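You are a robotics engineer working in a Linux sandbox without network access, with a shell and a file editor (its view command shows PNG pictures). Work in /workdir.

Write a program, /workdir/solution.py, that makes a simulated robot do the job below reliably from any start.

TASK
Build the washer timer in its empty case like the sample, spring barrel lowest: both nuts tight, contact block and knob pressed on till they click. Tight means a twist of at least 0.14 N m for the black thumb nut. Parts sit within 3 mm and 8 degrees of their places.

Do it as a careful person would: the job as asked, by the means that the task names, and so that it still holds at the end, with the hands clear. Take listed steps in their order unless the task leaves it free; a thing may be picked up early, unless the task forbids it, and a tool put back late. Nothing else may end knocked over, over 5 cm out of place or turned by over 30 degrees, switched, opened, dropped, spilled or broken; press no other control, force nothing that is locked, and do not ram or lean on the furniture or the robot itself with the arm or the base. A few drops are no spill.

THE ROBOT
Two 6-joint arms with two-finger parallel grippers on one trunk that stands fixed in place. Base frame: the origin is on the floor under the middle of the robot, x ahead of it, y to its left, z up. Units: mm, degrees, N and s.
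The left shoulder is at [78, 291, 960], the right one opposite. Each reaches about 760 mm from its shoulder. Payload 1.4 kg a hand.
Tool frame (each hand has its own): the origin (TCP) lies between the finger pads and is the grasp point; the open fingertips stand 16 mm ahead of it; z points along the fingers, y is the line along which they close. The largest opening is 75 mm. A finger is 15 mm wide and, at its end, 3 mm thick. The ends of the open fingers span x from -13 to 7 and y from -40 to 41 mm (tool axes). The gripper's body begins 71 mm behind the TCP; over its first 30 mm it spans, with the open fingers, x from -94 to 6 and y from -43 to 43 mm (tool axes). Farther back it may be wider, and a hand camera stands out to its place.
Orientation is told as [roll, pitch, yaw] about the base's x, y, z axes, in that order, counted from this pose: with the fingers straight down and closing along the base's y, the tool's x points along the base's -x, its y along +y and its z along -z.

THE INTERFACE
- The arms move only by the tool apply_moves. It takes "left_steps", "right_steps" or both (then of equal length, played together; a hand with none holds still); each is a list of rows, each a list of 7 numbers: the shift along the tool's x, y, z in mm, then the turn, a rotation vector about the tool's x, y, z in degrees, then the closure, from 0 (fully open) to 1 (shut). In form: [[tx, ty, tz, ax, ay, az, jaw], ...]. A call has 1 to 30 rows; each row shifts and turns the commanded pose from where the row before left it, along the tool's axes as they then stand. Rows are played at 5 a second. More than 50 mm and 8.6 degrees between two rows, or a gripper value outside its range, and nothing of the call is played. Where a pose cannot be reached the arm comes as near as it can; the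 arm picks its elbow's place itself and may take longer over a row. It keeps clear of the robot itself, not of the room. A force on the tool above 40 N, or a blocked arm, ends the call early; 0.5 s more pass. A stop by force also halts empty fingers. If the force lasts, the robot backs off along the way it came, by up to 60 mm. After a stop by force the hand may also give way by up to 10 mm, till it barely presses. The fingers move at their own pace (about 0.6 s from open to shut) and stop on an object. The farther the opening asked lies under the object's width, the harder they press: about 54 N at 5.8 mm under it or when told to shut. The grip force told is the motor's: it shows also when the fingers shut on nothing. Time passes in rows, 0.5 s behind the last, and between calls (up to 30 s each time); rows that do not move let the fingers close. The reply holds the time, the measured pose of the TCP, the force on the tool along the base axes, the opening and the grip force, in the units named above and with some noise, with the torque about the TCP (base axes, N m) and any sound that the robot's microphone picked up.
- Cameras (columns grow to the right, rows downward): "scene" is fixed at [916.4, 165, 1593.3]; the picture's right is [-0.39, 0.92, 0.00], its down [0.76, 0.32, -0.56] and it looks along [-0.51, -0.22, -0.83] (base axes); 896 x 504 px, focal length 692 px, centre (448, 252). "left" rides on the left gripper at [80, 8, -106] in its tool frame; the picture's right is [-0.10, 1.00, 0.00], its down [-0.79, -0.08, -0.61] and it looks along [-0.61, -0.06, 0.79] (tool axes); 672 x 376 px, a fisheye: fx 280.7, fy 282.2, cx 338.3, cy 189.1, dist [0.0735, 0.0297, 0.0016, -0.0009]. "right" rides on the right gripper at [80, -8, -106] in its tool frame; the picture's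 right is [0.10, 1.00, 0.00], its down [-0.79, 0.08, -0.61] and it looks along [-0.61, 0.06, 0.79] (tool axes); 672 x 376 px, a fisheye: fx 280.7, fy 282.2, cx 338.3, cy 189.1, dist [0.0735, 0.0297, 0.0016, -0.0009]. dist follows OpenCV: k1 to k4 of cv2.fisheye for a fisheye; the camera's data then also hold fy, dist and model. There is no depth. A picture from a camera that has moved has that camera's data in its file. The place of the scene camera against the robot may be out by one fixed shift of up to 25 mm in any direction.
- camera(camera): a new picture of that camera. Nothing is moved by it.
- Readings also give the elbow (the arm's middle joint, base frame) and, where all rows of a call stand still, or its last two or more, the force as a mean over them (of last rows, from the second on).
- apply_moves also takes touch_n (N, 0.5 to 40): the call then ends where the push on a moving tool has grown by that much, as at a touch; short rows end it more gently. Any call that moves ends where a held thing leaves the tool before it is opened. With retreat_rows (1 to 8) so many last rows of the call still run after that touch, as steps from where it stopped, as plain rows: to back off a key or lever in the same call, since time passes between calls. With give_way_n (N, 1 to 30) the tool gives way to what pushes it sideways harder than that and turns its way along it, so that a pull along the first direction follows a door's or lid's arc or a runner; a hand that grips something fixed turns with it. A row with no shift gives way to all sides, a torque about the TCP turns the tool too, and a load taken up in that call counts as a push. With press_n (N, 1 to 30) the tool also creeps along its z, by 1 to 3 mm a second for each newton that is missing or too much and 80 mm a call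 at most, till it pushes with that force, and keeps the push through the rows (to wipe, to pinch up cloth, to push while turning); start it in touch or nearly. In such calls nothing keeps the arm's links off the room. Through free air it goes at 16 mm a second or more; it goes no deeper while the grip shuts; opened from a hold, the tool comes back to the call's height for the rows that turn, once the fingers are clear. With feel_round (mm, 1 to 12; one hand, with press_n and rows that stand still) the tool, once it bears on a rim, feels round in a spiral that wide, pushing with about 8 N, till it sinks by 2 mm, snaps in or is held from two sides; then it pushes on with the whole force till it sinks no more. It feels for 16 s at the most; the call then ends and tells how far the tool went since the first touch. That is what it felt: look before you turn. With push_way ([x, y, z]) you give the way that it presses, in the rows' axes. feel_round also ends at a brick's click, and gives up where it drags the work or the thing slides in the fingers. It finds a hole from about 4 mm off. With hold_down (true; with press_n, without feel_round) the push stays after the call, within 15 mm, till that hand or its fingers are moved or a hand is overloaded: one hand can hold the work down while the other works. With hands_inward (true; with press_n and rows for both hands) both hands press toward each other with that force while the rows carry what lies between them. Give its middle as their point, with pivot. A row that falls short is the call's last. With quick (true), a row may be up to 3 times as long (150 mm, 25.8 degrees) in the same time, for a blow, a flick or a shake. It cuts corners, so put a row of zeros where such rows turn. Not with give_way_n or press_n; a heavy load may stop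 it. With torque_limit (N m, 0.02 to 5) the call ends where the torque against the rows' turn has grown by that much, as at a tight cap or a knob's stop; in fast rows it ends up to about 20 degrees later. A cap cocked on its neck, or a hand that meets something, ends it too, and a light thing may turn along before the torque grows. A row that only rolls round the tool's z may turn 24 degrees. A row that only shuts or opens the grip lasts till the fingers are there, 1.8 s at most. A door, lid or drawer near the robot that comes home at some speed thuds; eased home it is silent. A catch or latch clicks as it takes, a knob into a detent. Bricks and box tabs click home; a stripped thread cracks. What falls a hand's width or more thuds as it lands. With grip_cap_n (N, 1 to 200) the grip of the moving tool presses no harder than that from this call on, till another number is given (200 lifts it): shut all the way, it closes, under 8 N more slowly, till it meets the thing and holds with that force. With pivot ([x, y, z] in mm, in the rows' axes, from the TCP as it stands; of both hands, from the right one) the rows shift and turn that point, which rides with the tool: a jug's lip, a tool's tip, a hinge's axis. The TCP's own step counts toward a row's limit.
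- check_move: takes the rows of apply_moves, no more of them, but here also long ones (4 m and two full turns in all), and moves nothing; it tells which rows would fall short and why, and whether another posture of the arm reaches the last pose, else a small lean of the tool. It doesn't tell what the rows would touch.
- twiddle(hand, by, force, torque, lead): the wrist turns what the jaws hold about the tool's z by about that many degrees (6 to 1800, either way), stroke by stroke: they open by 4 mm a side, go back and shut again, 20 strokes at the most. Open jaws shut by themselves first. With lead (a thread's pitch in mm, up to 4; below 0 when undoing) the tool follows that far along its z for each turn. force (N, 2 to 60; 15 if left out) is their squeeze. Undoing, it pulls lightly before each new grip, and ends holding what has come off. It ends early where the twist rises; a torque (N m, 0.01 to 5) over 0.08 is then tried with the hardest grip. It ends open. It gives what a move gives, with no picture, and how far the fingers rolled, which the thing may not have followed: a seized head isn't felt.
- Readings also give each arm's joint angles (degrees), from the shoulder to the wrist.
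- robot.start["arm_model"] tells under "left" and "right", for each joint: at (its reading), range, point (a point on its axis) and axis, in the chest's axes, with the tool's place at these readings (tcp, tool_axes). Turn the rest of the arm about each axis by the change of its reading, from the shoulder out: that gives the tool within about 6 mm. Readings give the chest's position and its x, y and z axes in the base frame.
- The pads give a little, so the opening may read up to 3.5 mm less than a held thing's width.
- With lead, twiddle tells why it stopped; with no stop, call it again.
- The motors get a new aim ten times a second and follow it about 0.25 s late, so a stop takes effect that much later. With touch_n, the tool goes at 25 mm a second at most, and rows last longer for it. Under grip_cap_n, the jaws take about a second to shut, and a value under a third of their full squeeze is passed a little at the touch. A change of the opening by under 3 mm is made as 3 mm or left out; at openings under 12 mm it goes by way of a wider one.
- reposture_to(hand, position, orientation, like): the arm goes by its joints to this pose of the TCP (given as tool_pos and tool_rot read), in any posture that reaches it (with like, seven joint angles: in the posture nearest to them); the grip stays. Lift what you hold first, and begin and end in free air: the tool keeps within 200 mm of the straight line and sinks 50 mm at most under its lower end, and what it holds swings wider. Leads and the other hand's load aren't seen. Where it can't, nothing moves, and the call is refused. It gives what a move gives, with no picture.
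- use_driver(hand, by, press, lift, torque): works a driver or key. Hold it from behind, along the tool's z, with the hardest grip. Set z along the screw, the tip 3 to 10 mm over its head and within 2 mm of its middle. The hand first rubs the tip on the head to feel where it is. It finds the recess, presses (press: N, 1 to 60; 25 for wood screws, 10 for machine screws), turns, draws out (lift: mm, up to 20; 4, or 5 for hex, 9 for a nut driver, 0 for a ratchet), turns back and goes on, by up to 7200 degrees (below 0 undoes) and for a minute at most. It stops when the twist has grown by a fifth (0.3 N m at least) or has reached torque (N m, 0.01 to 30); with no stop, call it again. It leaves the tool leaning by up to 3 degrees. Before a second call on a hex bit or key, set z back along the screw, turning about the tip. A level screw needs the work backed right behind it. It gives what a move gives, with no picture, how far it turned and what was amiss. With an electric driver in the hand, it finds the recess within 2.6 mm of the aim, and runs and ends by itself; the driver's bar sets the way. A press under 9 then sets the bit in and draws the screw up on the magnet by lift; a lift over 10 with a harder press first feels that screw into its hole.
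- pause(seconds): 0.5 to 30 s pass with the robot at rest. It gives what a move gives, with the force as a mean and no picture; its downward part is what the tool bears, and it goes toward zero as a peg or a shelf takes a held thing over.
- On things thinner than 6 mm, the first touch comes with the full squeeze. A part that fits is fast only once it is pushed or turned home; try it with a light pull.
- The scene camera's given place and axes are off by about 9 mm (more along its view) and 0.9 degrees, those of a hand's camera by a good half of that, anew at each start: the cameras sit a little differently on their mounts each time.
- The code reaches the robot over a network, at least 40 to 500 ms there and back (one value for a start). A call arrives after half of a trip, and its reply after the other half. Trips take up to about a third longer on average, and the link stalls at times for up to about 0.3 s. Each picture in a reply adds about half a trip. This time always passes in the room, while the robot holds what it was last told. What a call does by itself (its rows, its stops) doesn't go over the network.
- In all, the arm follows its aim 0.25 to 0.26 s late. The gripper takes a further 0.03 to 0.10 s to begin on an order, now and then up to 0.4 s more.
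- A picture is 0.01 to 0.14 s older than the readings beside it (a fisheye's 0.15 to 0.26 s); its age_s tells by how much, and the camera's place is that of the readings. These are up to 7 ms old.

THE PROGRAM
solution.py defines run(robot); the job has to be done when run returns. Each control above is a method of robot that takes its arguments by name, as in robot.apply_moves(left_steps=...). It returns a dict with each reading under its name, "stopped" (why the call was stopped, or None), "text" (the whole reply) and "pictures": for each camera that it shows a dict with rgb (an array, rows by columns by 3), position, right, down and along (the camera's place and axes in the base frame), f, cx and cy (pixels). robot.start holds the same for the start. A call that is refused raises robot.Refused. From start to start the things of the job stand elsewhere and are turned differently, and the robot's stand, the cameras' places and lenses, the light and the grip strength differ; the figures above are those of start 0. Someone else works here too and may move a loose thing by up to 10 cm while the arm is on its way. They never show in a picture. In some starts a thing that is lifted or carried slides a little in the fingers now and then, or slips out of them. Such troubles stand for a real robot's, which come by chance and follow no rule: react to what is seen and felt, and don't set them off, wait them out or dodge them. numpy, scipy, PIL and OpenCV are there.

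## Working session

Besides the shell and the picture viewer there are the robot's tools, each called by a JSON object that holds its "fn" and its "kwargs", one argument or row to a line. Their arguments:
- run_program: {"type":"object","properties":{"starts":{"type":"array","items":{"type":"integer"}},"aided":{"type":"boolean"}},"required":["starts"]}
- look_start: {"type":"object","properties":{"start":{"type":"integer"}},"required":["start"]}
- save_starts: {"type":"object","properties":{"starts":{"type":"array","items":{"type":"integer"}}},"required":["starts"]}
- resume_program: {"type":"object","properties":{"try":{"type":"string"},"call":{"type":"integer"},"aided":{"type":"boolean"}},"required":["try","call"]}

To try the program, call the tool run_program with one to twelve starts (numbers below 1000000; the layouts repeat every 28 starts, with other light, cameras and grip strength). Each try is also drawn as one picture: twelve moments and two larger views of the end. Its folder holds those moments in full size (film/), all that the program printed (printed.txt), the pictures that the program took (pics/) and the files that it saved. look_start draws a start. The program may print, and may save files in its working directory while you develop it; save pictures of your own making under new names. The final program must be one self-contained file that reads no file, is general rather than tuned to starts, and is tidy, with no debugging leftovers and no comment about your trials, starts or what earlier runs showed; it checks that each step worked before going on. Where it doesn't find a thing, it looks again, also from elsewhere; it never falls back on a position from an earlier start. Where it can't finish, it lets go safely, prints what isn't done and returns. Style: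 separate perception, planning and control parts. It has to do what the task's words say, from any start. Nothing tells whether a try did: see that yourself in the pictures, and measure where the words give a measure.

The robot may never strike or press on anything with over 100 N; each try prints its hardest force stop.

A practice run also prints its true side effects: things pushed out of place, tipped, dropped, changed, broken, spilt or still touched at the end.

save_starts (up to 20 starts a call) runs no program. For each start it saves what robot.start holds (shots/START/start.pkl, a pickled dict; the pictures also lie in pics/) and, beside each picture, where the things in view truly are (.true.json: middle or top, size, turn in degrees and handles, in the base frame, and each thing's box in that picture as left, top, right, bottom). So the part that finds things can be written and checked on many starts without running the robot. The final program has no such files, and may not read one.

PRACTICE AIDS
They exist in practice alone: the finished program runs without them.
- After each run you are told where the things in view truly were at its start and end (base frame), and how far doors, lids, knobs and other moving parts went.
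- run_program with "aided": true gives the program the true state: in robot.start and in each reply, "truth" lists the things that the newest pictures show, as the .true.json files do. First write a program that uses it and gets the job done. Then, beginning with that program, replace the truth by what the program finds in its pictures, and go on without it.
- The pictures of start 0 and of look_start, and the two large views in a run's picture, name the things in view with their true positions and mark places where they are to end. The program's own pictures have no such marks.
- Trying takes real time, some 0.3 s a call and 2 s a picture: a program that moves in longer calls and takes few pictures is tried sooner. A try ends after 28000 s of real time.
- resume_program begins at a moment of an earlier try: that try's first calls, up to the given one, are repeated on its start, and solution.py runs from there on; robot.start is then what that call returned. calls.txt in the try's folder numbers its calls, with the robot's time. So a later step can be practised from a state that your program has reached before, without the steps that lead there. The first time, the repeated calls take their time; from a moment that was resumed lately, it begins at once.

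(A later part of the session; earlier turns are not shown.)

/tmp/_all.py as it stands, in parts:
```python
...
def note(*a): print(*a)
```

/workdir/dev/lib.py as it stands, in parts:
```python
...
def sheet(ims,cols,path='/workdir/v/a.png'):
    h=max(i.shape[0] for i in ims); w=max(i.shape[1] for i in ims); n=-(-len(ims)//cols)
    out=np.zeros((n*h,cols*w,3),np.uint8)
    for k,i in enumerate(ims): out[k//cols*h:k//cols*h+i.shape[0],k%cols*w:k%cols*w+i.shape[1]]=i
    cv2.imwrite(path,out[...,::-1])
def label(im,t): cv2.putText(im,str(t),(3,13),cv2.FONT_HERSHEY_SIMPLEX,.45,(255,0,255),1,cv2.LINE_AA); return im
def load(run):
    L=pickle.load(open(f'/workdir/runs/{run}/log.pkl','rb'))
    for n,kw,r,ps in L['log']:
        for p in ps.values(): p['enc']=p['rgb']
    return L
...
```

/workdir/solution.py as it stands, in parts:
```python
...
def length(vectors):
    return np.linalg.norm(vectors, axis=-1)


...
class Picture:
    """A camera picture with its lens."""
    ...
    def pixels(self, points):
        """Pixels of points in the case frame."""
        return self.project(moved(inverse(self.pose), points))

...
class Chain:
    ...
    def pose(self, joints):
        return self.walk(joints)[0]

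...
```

View /workdir/runs/045_start313/film.png

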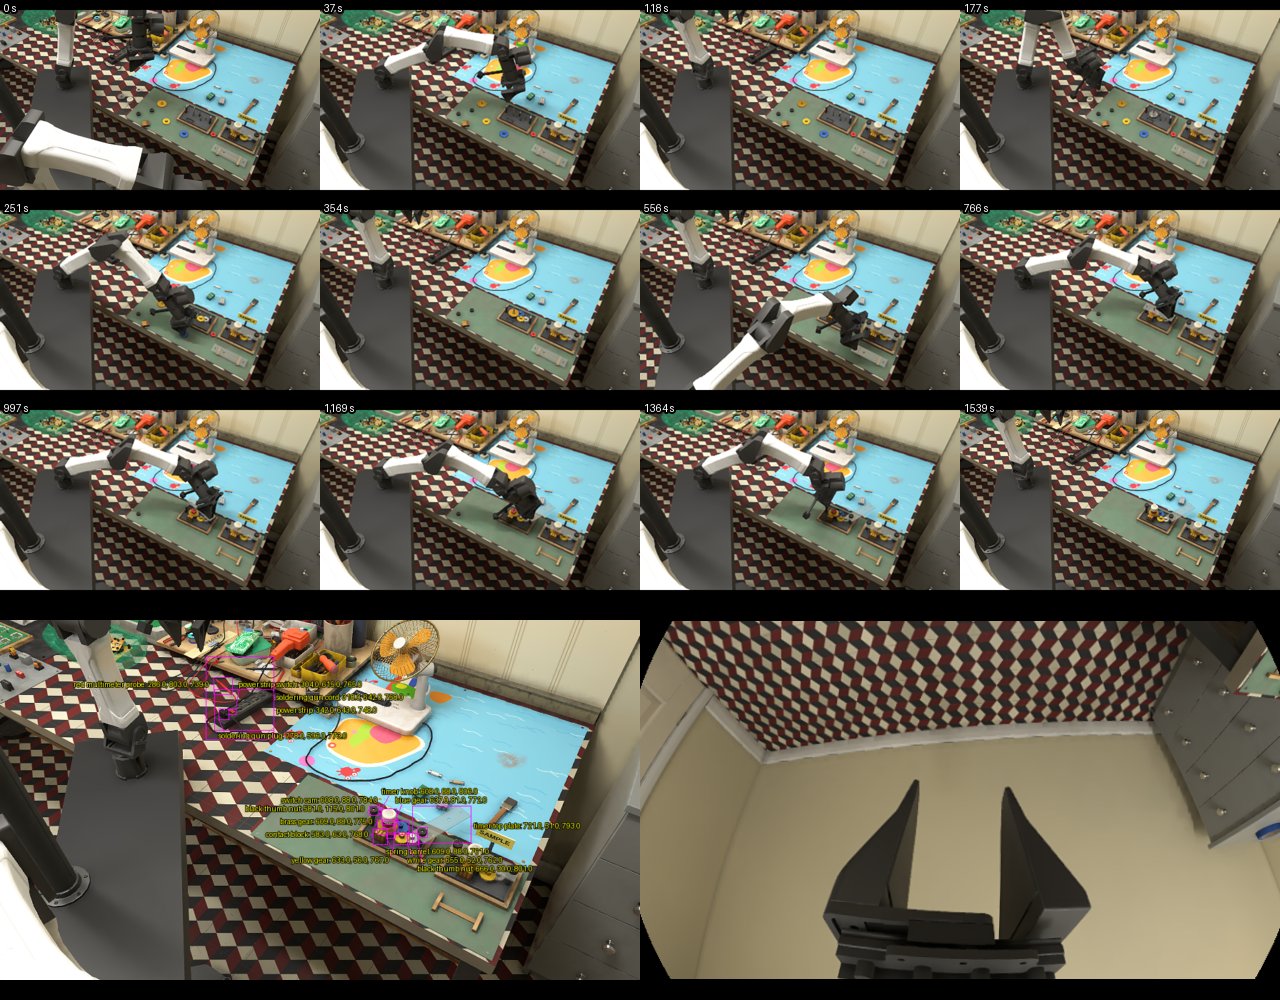

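```bash
cd /workdir; ls runs/045_start313/pics | grep png | tr '\n' ' '; echo; sed -n 225,460p runs/045_start313/calls.txt | awk '{printf "%s:%s:%s ", $1,$2,substr($4,1,1)} END{print ""}'
```

```text
000_left.png 000_right.png 000_scene.png 006_scene.png 010_left.png 012_left.png 016_left.png 019_left.png 021_left.png 024_left.png 026_left.png 032_right.png 034_right.png 037_right.png 039_right.png 042_right.png 044_right.png 050_left.png 052_left.png 057_left.png 063_left.png 065_left.png 072_left.png 075_left.png 077_left.png 079_left.png 085_left.png 088_left.png 093_left.png 096_left.png 098_left.png 101_left.png 106_left.png 109_left.png 114_left.png 120_left.png 122_left.png 124_left.png 128_left.png 133_left.png 136_left.png 141_left.png 147_left.png 156_left.png 158_left.png 160_left.png 164_left.png 170_left.png 172_left.png 178_left.png 185_left.png 190_right.png 192_right.png 194_right.png 199_right.png 202_right.png 208_left.png 210_left.png 213_left.png 216_left.png 219_left.png 224_left.png 226_left.png 233_left.png 235_left.png 237_left.png 242_left.png 248_left.png 250_left.png 259_left.png 262_left.png 264_left.png 266_left.png 269_left.png 271_left.png 275_right.png 277_right.png 279_right.png 282_right.png 286_right.png 288_right.png 291_right.png 293_right.png 302_right.png 310_left.png 312_left.png 317_left.png 322_left.png 324_left.png 329_left.png 331_left.png 334_left.png 337_left.png 340_left.png 342_left.png 347_left.png 349_left.png 351_left.png 355_left.png 358_left.png 361_left.png 366_left.png 368_left.png 372_left.png 373_left.png 376_left.png 378_left.png 381_left.png 408_left.png 435_left.png 464_left.png 493_left.png 521_left.png 550_left.png 551_left.png 579_left.png 606_left.png 634_left.png 641_left.png 642_left.png 645_left.png 647_left.png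 649_left.png 654_left.png 656_left.png 658_left.png 661_left.png 665_left.png 667_left.png 669_left.png 696_left.png 723_left.png 751_left.png 780_left.png 786_left.png 789_left.png 791_left.png 793_left.png 799_left.png 801_left.png 809_left.png 
225:505.1:a 226:506.0:a 227:506.3:c 228:509.6:a 229:509.9:c 230:513.5:a 231:513.8:c 232:517.5:a 233:517.8:c 234:521.3:a 235:521.6:c 236:526.2:a 237:527.5:r 238:534.1:a 239:534.4:c 240:537.3:a 241:537.6:c 242:540.3:a 243:540.6:c 244:556.5:a 245:556.8:c 246:561.4:a 247:562.4:r 248:563.8:a 249:564.0:c 250:566.6:a 251:566.9:c 252:569.3:a 253:570.8:a 254:571.1:c 255:573.6:a 256:573.9:c 257:578.3:a 258:579.3:a 259:581.3:a 260:582.3:r 261:583.9:a 262:585.6:a 263:590.2:a 264:590.5:c 265:593.1:a 266:594.6:a 267:596.9:a 268:604.0:a 269:606.0:a 270:607.2:r 271:613.2:a 272:613.5:c 273:616.1:a 274:616.4:c 275:618.9:a 276:620.3:a 277:621.6:a 278:621.9:c 279:625.7:a 280:627.2:a 281:629.0:a 282:633.6:a 283:633.9:c 284:636.3:a 285:636.6:c 286:639.8:a 287:641.5:a 288:642.8:a 289:645.1:a 290:645.4:c 291:652.2:a 292:652.5:c 293:655.2:a 294:655.5:c 295:658.0:a 296:659.4:a 297:659.6:c 298:661.8:a 299:663.3:a 300:663.6:c 301:666.1:a 302:666.4:c 303:670.7:a 304:672.2:a 305:674.0:a 306:680.0:a 307:680.3:c 308:682.7:a 309:683.0:c 310:686.0:a 311:686.3:c 312:688.5:a 313:690.6:a 314:690.8:c 315:693.9:a 316:695.2:a 317:695.5:c 318:697.7:a 319:699.5:a 320:699.8:c 321:703.0:a 322:704.4:a 323:706.1:a 324:707.9:a 325:708.2:c 326:711.3:a 327:711.6:c 328:713.8:a 329:715.1:a 330:717.4:a 331:717.6:c 332:718.2:c 333:721.7:a 334:723.7:a 335:724.0:c 336:726.8:a 337:727.1:c 338:729.5:a 339:729.8:c 340:732.6:a 341:734.2:a 342:736.1:a 343:738.4:a 344:740.8:a 345:743.2:a 346:744.3:a 347:746.3:a 348:747.9:a 349:750.3:a 350:752.7:a 351:753.9:a 352:755.9:a 353:757.0:a 354:759.5:a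 355:761.9:a 356:763.1:a 357:765.1:a 358:766.2:a 359:768.6:a 360:771.0:a 361:772.2:a 362:774.1:a 363:775.3:a 364:777.7:a 365:778.0:c 366:780.8:a 367:782.0:a 368:784.1:a 369:786.1:a 370:788.7:a 371:791.1:a 372:792.3:a 373:794.3:a 374:796.1:a 375:798.5:a 376:800.9:a 377:802.0:a 378:804.0:a 379:806.0:a 380:808.4:a 381:810.8:a 382:812.0:a 383:814.0:a 384:815.5:a 385:818.0:a 386:820.4:a 387:821.6:a 388:823.5:a 389:824.7:a 390:827.1:a 391:827.4:c 392:830.1:a 393:831.3:a 394:833.3:a 395:835.3:a 396:837.9:a 397:840.3:a 398:841.5:a 399:843.5:a 400:844.6:a 401:847.0:a 402:849.4:a 403:850.6:a 404:852.5:a 405:853.7:a 406:856.1:a 407:858.5:a 408:859.7:a 409:861.6:a 410:862.8:a 411:865.2:a 412:867.6:a 413:868.8:a 414:870.7:a 415:871.9:a 416:874.3:a 417:875.3:r 418:876.7:a 419:877.0:c 420:879.7:a 421:880.9:a 422:882.9:a 423:884.5:a 424:886.8:a 425:889.4:a 426:890.6:a 427:892.6:a 428:894.2:a 429:896.6:a 430:899.0:a 431:900.5:a 432:902.6:a 433:904.0:a 434:906.5:a 435:908.9:a 436:910.0:a 437:912.0:a 438:913.2:a 439:915.8:a 440:918.2:a 441:919.4:a 442:921.3:a 443:922.5:a 444:924.9:a 445:925.9:r 446:927.3:a 447:927.5:c 448:930.3:a 449:931.5:a 450:933.7:a 451:934.9:a 452:937.4:a 453:939.7:a 454:940.9:a 455:942.9:a 456:944.5:a 457:946.9:a 458:949.5:a 459:950.6:a 460:952.6:a 
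```

```bash
cd /workdir/dev; python3 - <<'E'
exec(open('/workdir/dev/lib.py').read())
ims=[label(cv2.imread(f'/workdir/runs/045_start313/pics/{n}_left.png')[0:300,150:530,::-1].copy(),n) for n in (329,331,334,337,340,342,355,358,361,366,368,372,373,376,381,408)]
sheet(ims,4)
E
```

```text
(no output)
```

View /workdir/v/a.png

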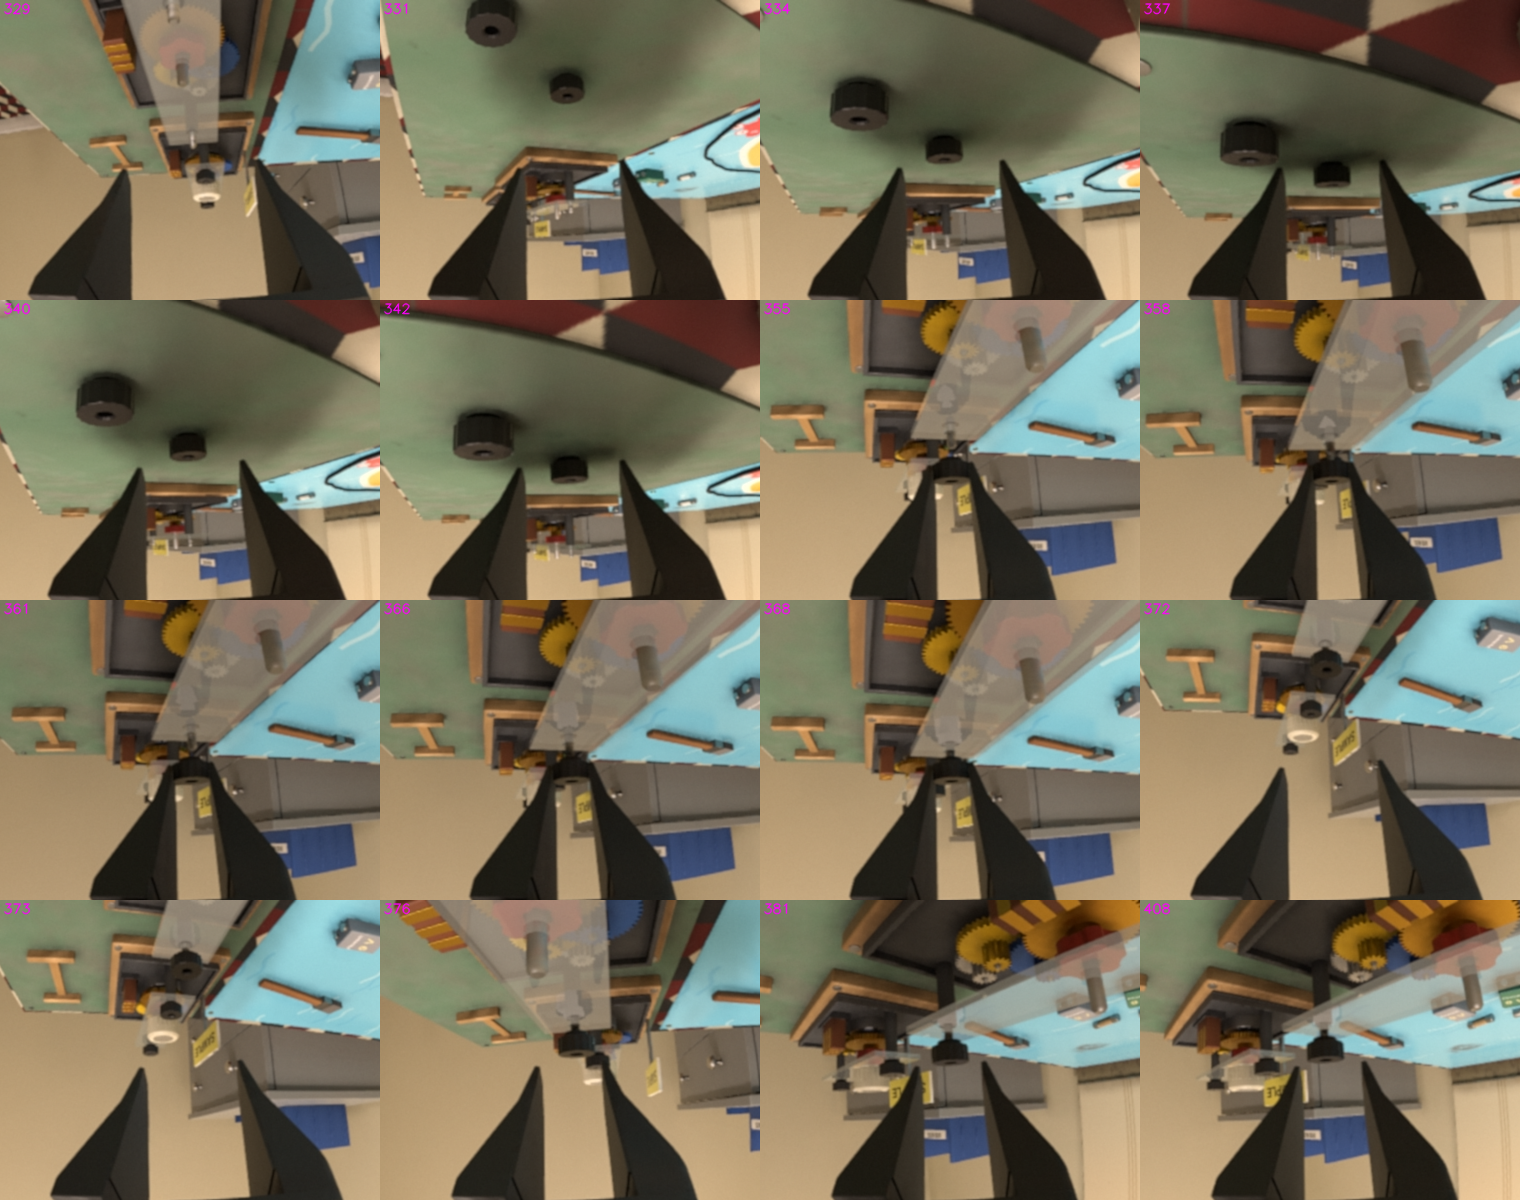

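```bash
cd /workdir/dev; python3 - <<'E'
exec(open('/workdir/dev/lib.py').read())
ims=[label(cv2.imread(f'/workdir/runs/045_start313/pics/{n}_left.png')[0:230,130:630,::-1].copy(),n) for n in (435,464,493,521,550,551,579,606,634,641,642,645,654,661,669)]
sheet(ims,3)
E
sed -n 440,625p ../runs/045_start313/calls.txt | awk '{printf "%s:%s:%s ", $1,$2,substr($4,1,1)} END{print ""}'
```

```text
440:918.2:a 441:919.4:a 442:921.3:a 443:922.5:a 444:924.9:a 445:925.9:r 446:927.3:a 447:927.5:c 448:930.3:a 449:931.5:a 450:933.7:a 451:934.9:a 452:937.4:a 453:939.7:a 454:940.9:a 455:942.9:a 456:944.5:a 457:946.9:a 458:949.5:a 459:950.6:a 460:952.6:a 461:953.8:a 462:956.2:a 463:958.8:a 464:960.0:a 465:962.0:a 466:963.5:a 467:965.9:a 468:968.3:a 469:969.7:a 470:970.9:a 471:972.9:a 472:974.9:a 473:977.3:a 474:977.5:c 475:980.3:a 476:981.5:a 477:983.5:a 478:985.5:a 479:987.9:a 480:990.3:a 481:991.7:a 482:993.0:a 483:994.2:a 484:996.3:a 485:997.5:a 486:999.8:a 487:1002.4:a 488:1003.6:a 489:1005.6:a 490:1007.2:a 491:1009.5:a 492:1011.9:a 493:1013.1:a 494:1015.1:a 495:1017.1:a 496:1019.5:a 497:1021.9:a 498:1023.0:a 499:1025.0:a 500:1026.0:a 501:1028.4:a 502:1028.7:c 503:1029.2:c 504:1032.0:a 505:1033.1:a 506:1035.1:a 507:1036.7:a 508:1039.1:a 509:1041.5:a 510:1042.8:a 511:1044.0:a 512:1046.0:a 513:1047.6:a 514:1050.0:a 515:1052.3:a 516:1053.5:a 517:1055.5:a 518:1057.1:a 519:1059.5:a 520:1062.1:a 521:1063.2:a 522:1065.3:a 523:1067.3:a 524:1069.7:a 525:1072.3:a 526:1073.5:a 527:1075.7:a 528:1076.8:a 529:1079.2:a 530:1079.5:c 531:1082.2:a 532:1083.4:a 533:1085.4:a 534:1087.0:a 535:1089.3:a 536:1091.8:a 537:1092.9:a 538:1094.9:a 539:1096.1:a 540:1098.5:a 541:1100.9:a 542:1102.1:a 543:1104.1:a 544:1105.7:a 545:1108.1:a 546:1110.4:a 547:1111.6:a 548:1113.7:a 549:1114.9:a 550:1117.3:a 551:1119.7:a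 552:1120.8:a 553:1122.8:a 554:1124.0:a 555:1126.4:a 556:1126.7:c 557:1129.5:a 558:1130.7:a 559:1132.7:a 560:1133.9:a 561:1136.3:a 562:1138.7:a 563:1140.0:a 564:1141.2:a 565:1143.2:a 566:1144.8:a 567:1147.2:a 568:1149.6:a 569:1150.7:a 570:1152.7:a 571:1154.7:a 572:1157.1:a 573:1159.5:a 574:1160.7:a 575:1162.7:a 576:1163.8:a 577:1166.3:a 578:1168.7:a 579:1169.9:a 580:1172.0:a 581:1173.5:a 582:1175.9:a 583:1176.2:c 584:1178.9:a 585:1180.1:a 586:1182.1:a 587:1184.1:a 588:1185.1:r 589:1187.4:a 590:1187.7:c 591:1188.2:c 592:1190.4:a 593:1196.3:a 594:1196.6:c 595:1199.0:a 596:1199.3:c 597:1201.7:a 598:1201.9:c 599:1205.8:a 600:1206.8:a 601:1208.7:a 602:1213.8:a 603:1214.1:c 604:1216.5:a 605:1216.8:c 606:1220.0:a 607:1220.2:c 608:1222.0:a 609:1224.5:a 610:1224.8:c 611:1230.3:a 612:1232.2:a 613:1232.5:c 614:1237.0:a 615:1237.3:c 616:1240.9:a 617:1241.2:c 618:1244.0:a 619:1245.1:a 620:1248.1:a 621:1249.3:a 622:1252.7:a 623:1255.1:a 624:1256.2:a 625:1259.2:a 
```

View /workdir/v/a.png

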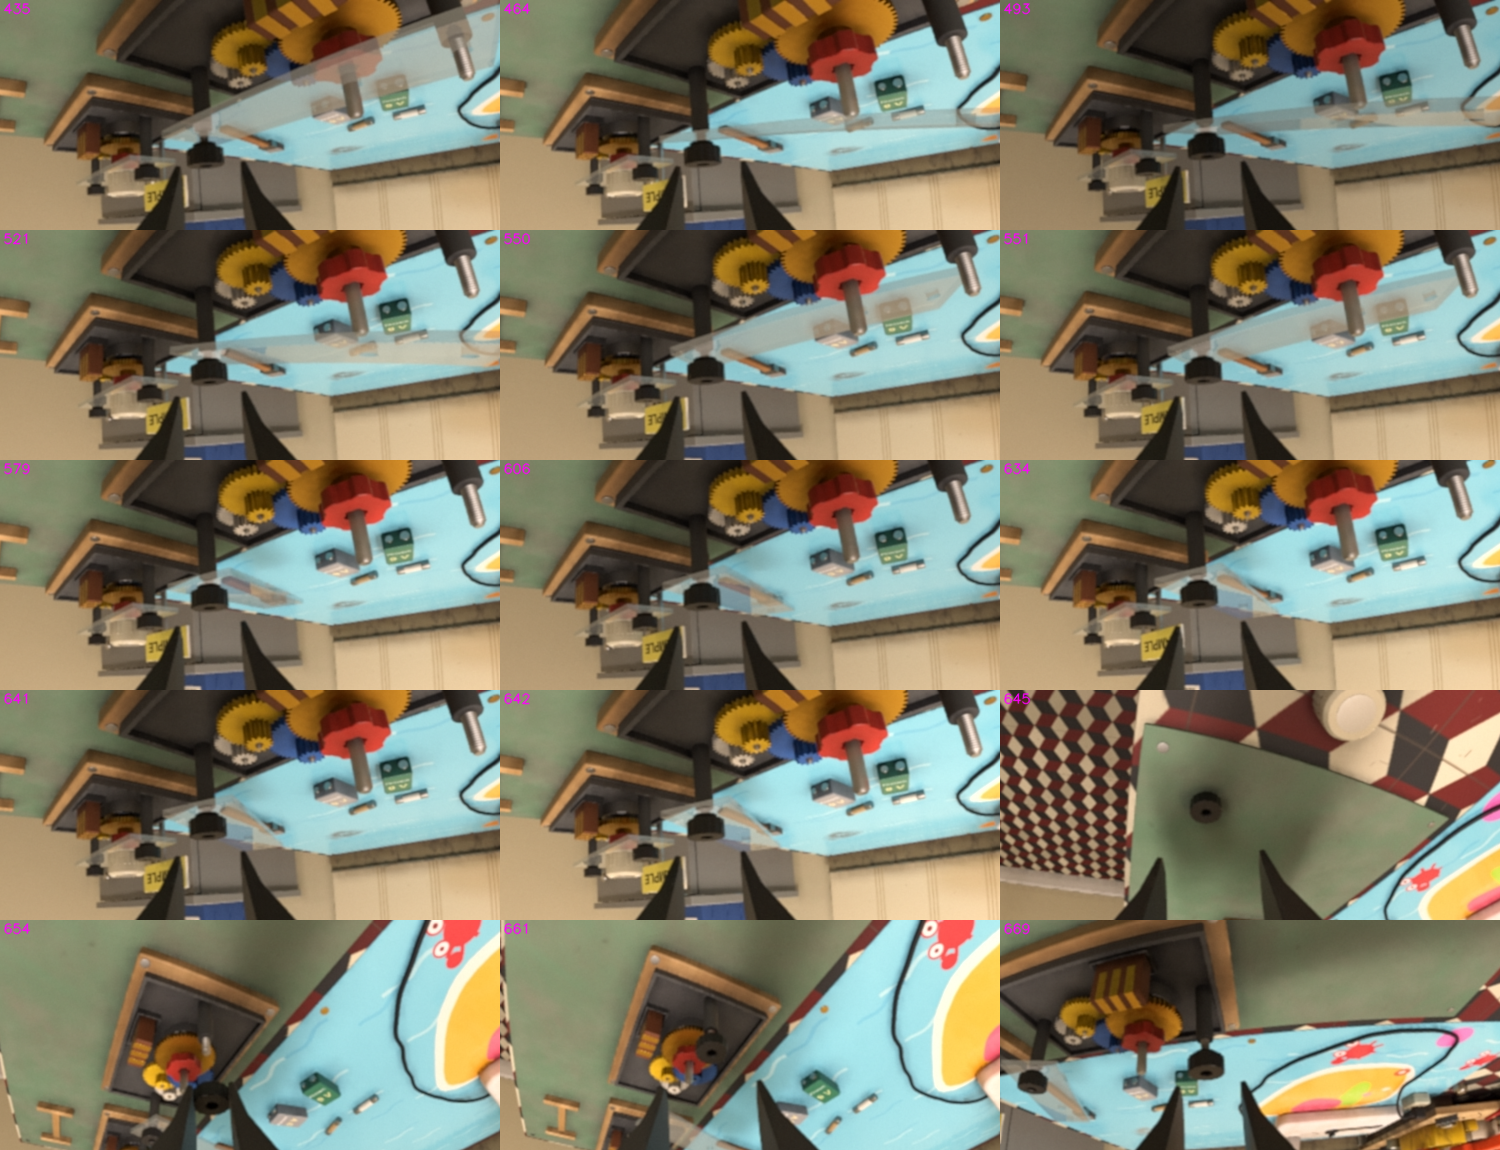

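```bash
cd /workdir; cmp solution.py runs/045_start319/solution.py && echo same; grep -c "DBG\|note(\|truth\|open(" solution.py; cd dev; python3 - <<'E'
exec(open('/workdir/dev/lib.py').read())
at={310:(554,143),311:(553,144),312:(588,108),313:(624,73),314:(588,38),315:(518,37),316:(391,-289),317:(553,73),318:(554,-69),319:(482,3),333:(517,38),334:(341,-389)}
ims=[]
for s,(x,y) in at.items():
    d=json.load(open(f'/workdir/runs/045_start{s}/pics/000_scene.json')); f=sorted(glob.glob(f'/workdir/runs/045_start{s}/film/*.png'))[-1]
    rgb=cv2.imread(f)[...,::-1].copy(); k=rgb.shape[1]/896
    pic=Picture({**d,'rgb':cv2.resize(rgb,(896,504))}); pic.pose=pic.told; P=np.array([x,y,780.]); c=pic.pixels(P)*k; h=k*150*d['f']/length(P-pic.pose[:3,3])
    z=190/h; ims.append(label(cv2.warpAffine(rgb,np.array([[z,0,190-z*c[0]],[0,z,150-z*c[1]]]),(380,300),flags=cv2.INTER_CUBIC),s))
sheet(ims,4)
E
```

```text
same
0
```

View /workdir/v/a.png

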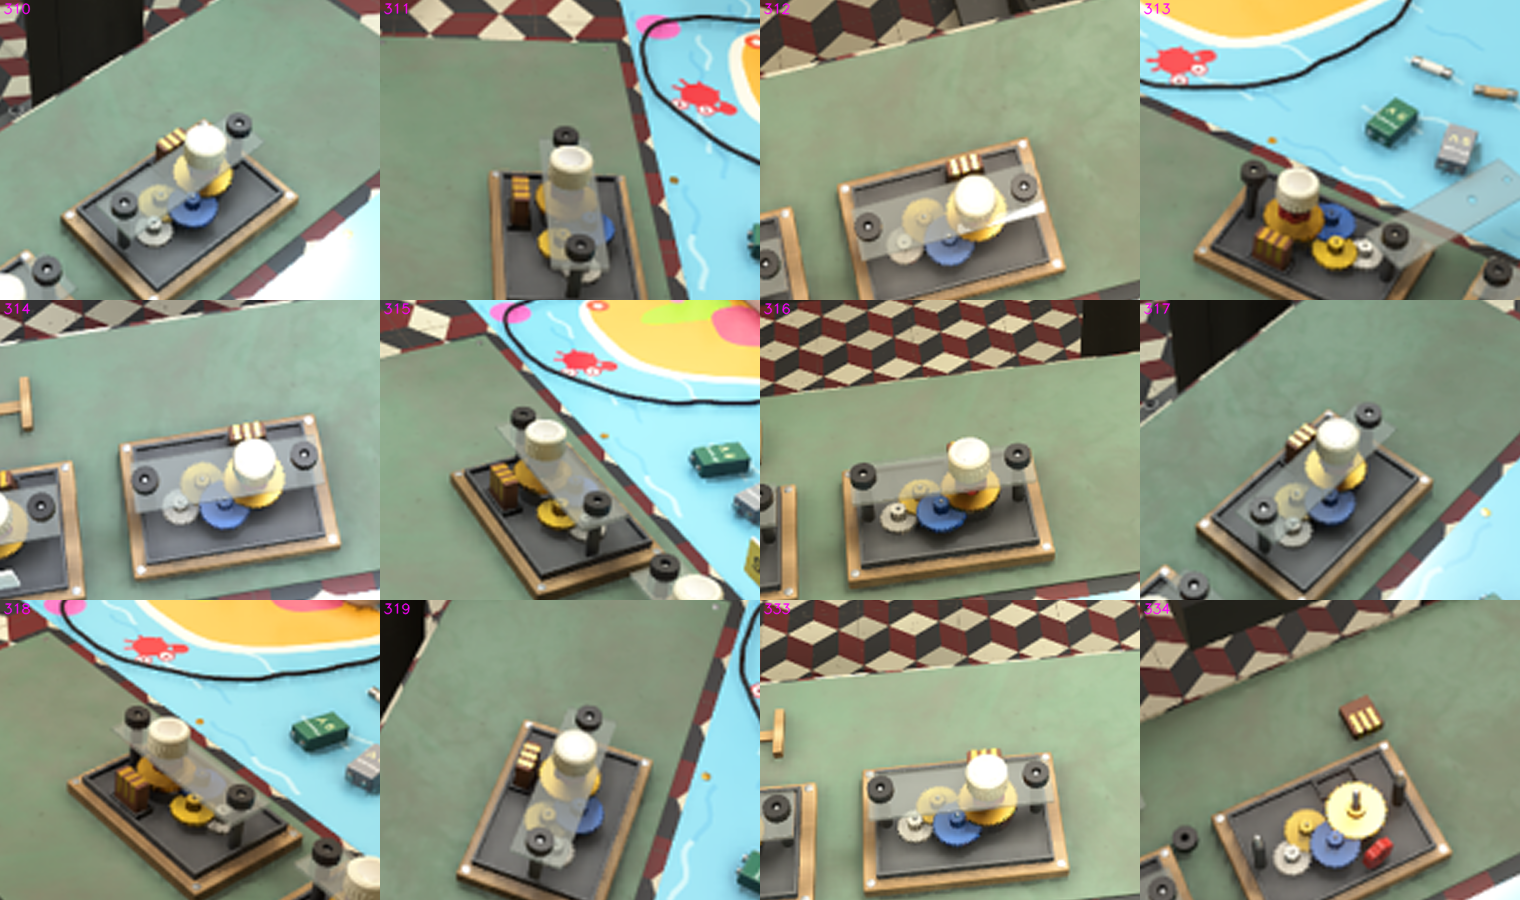

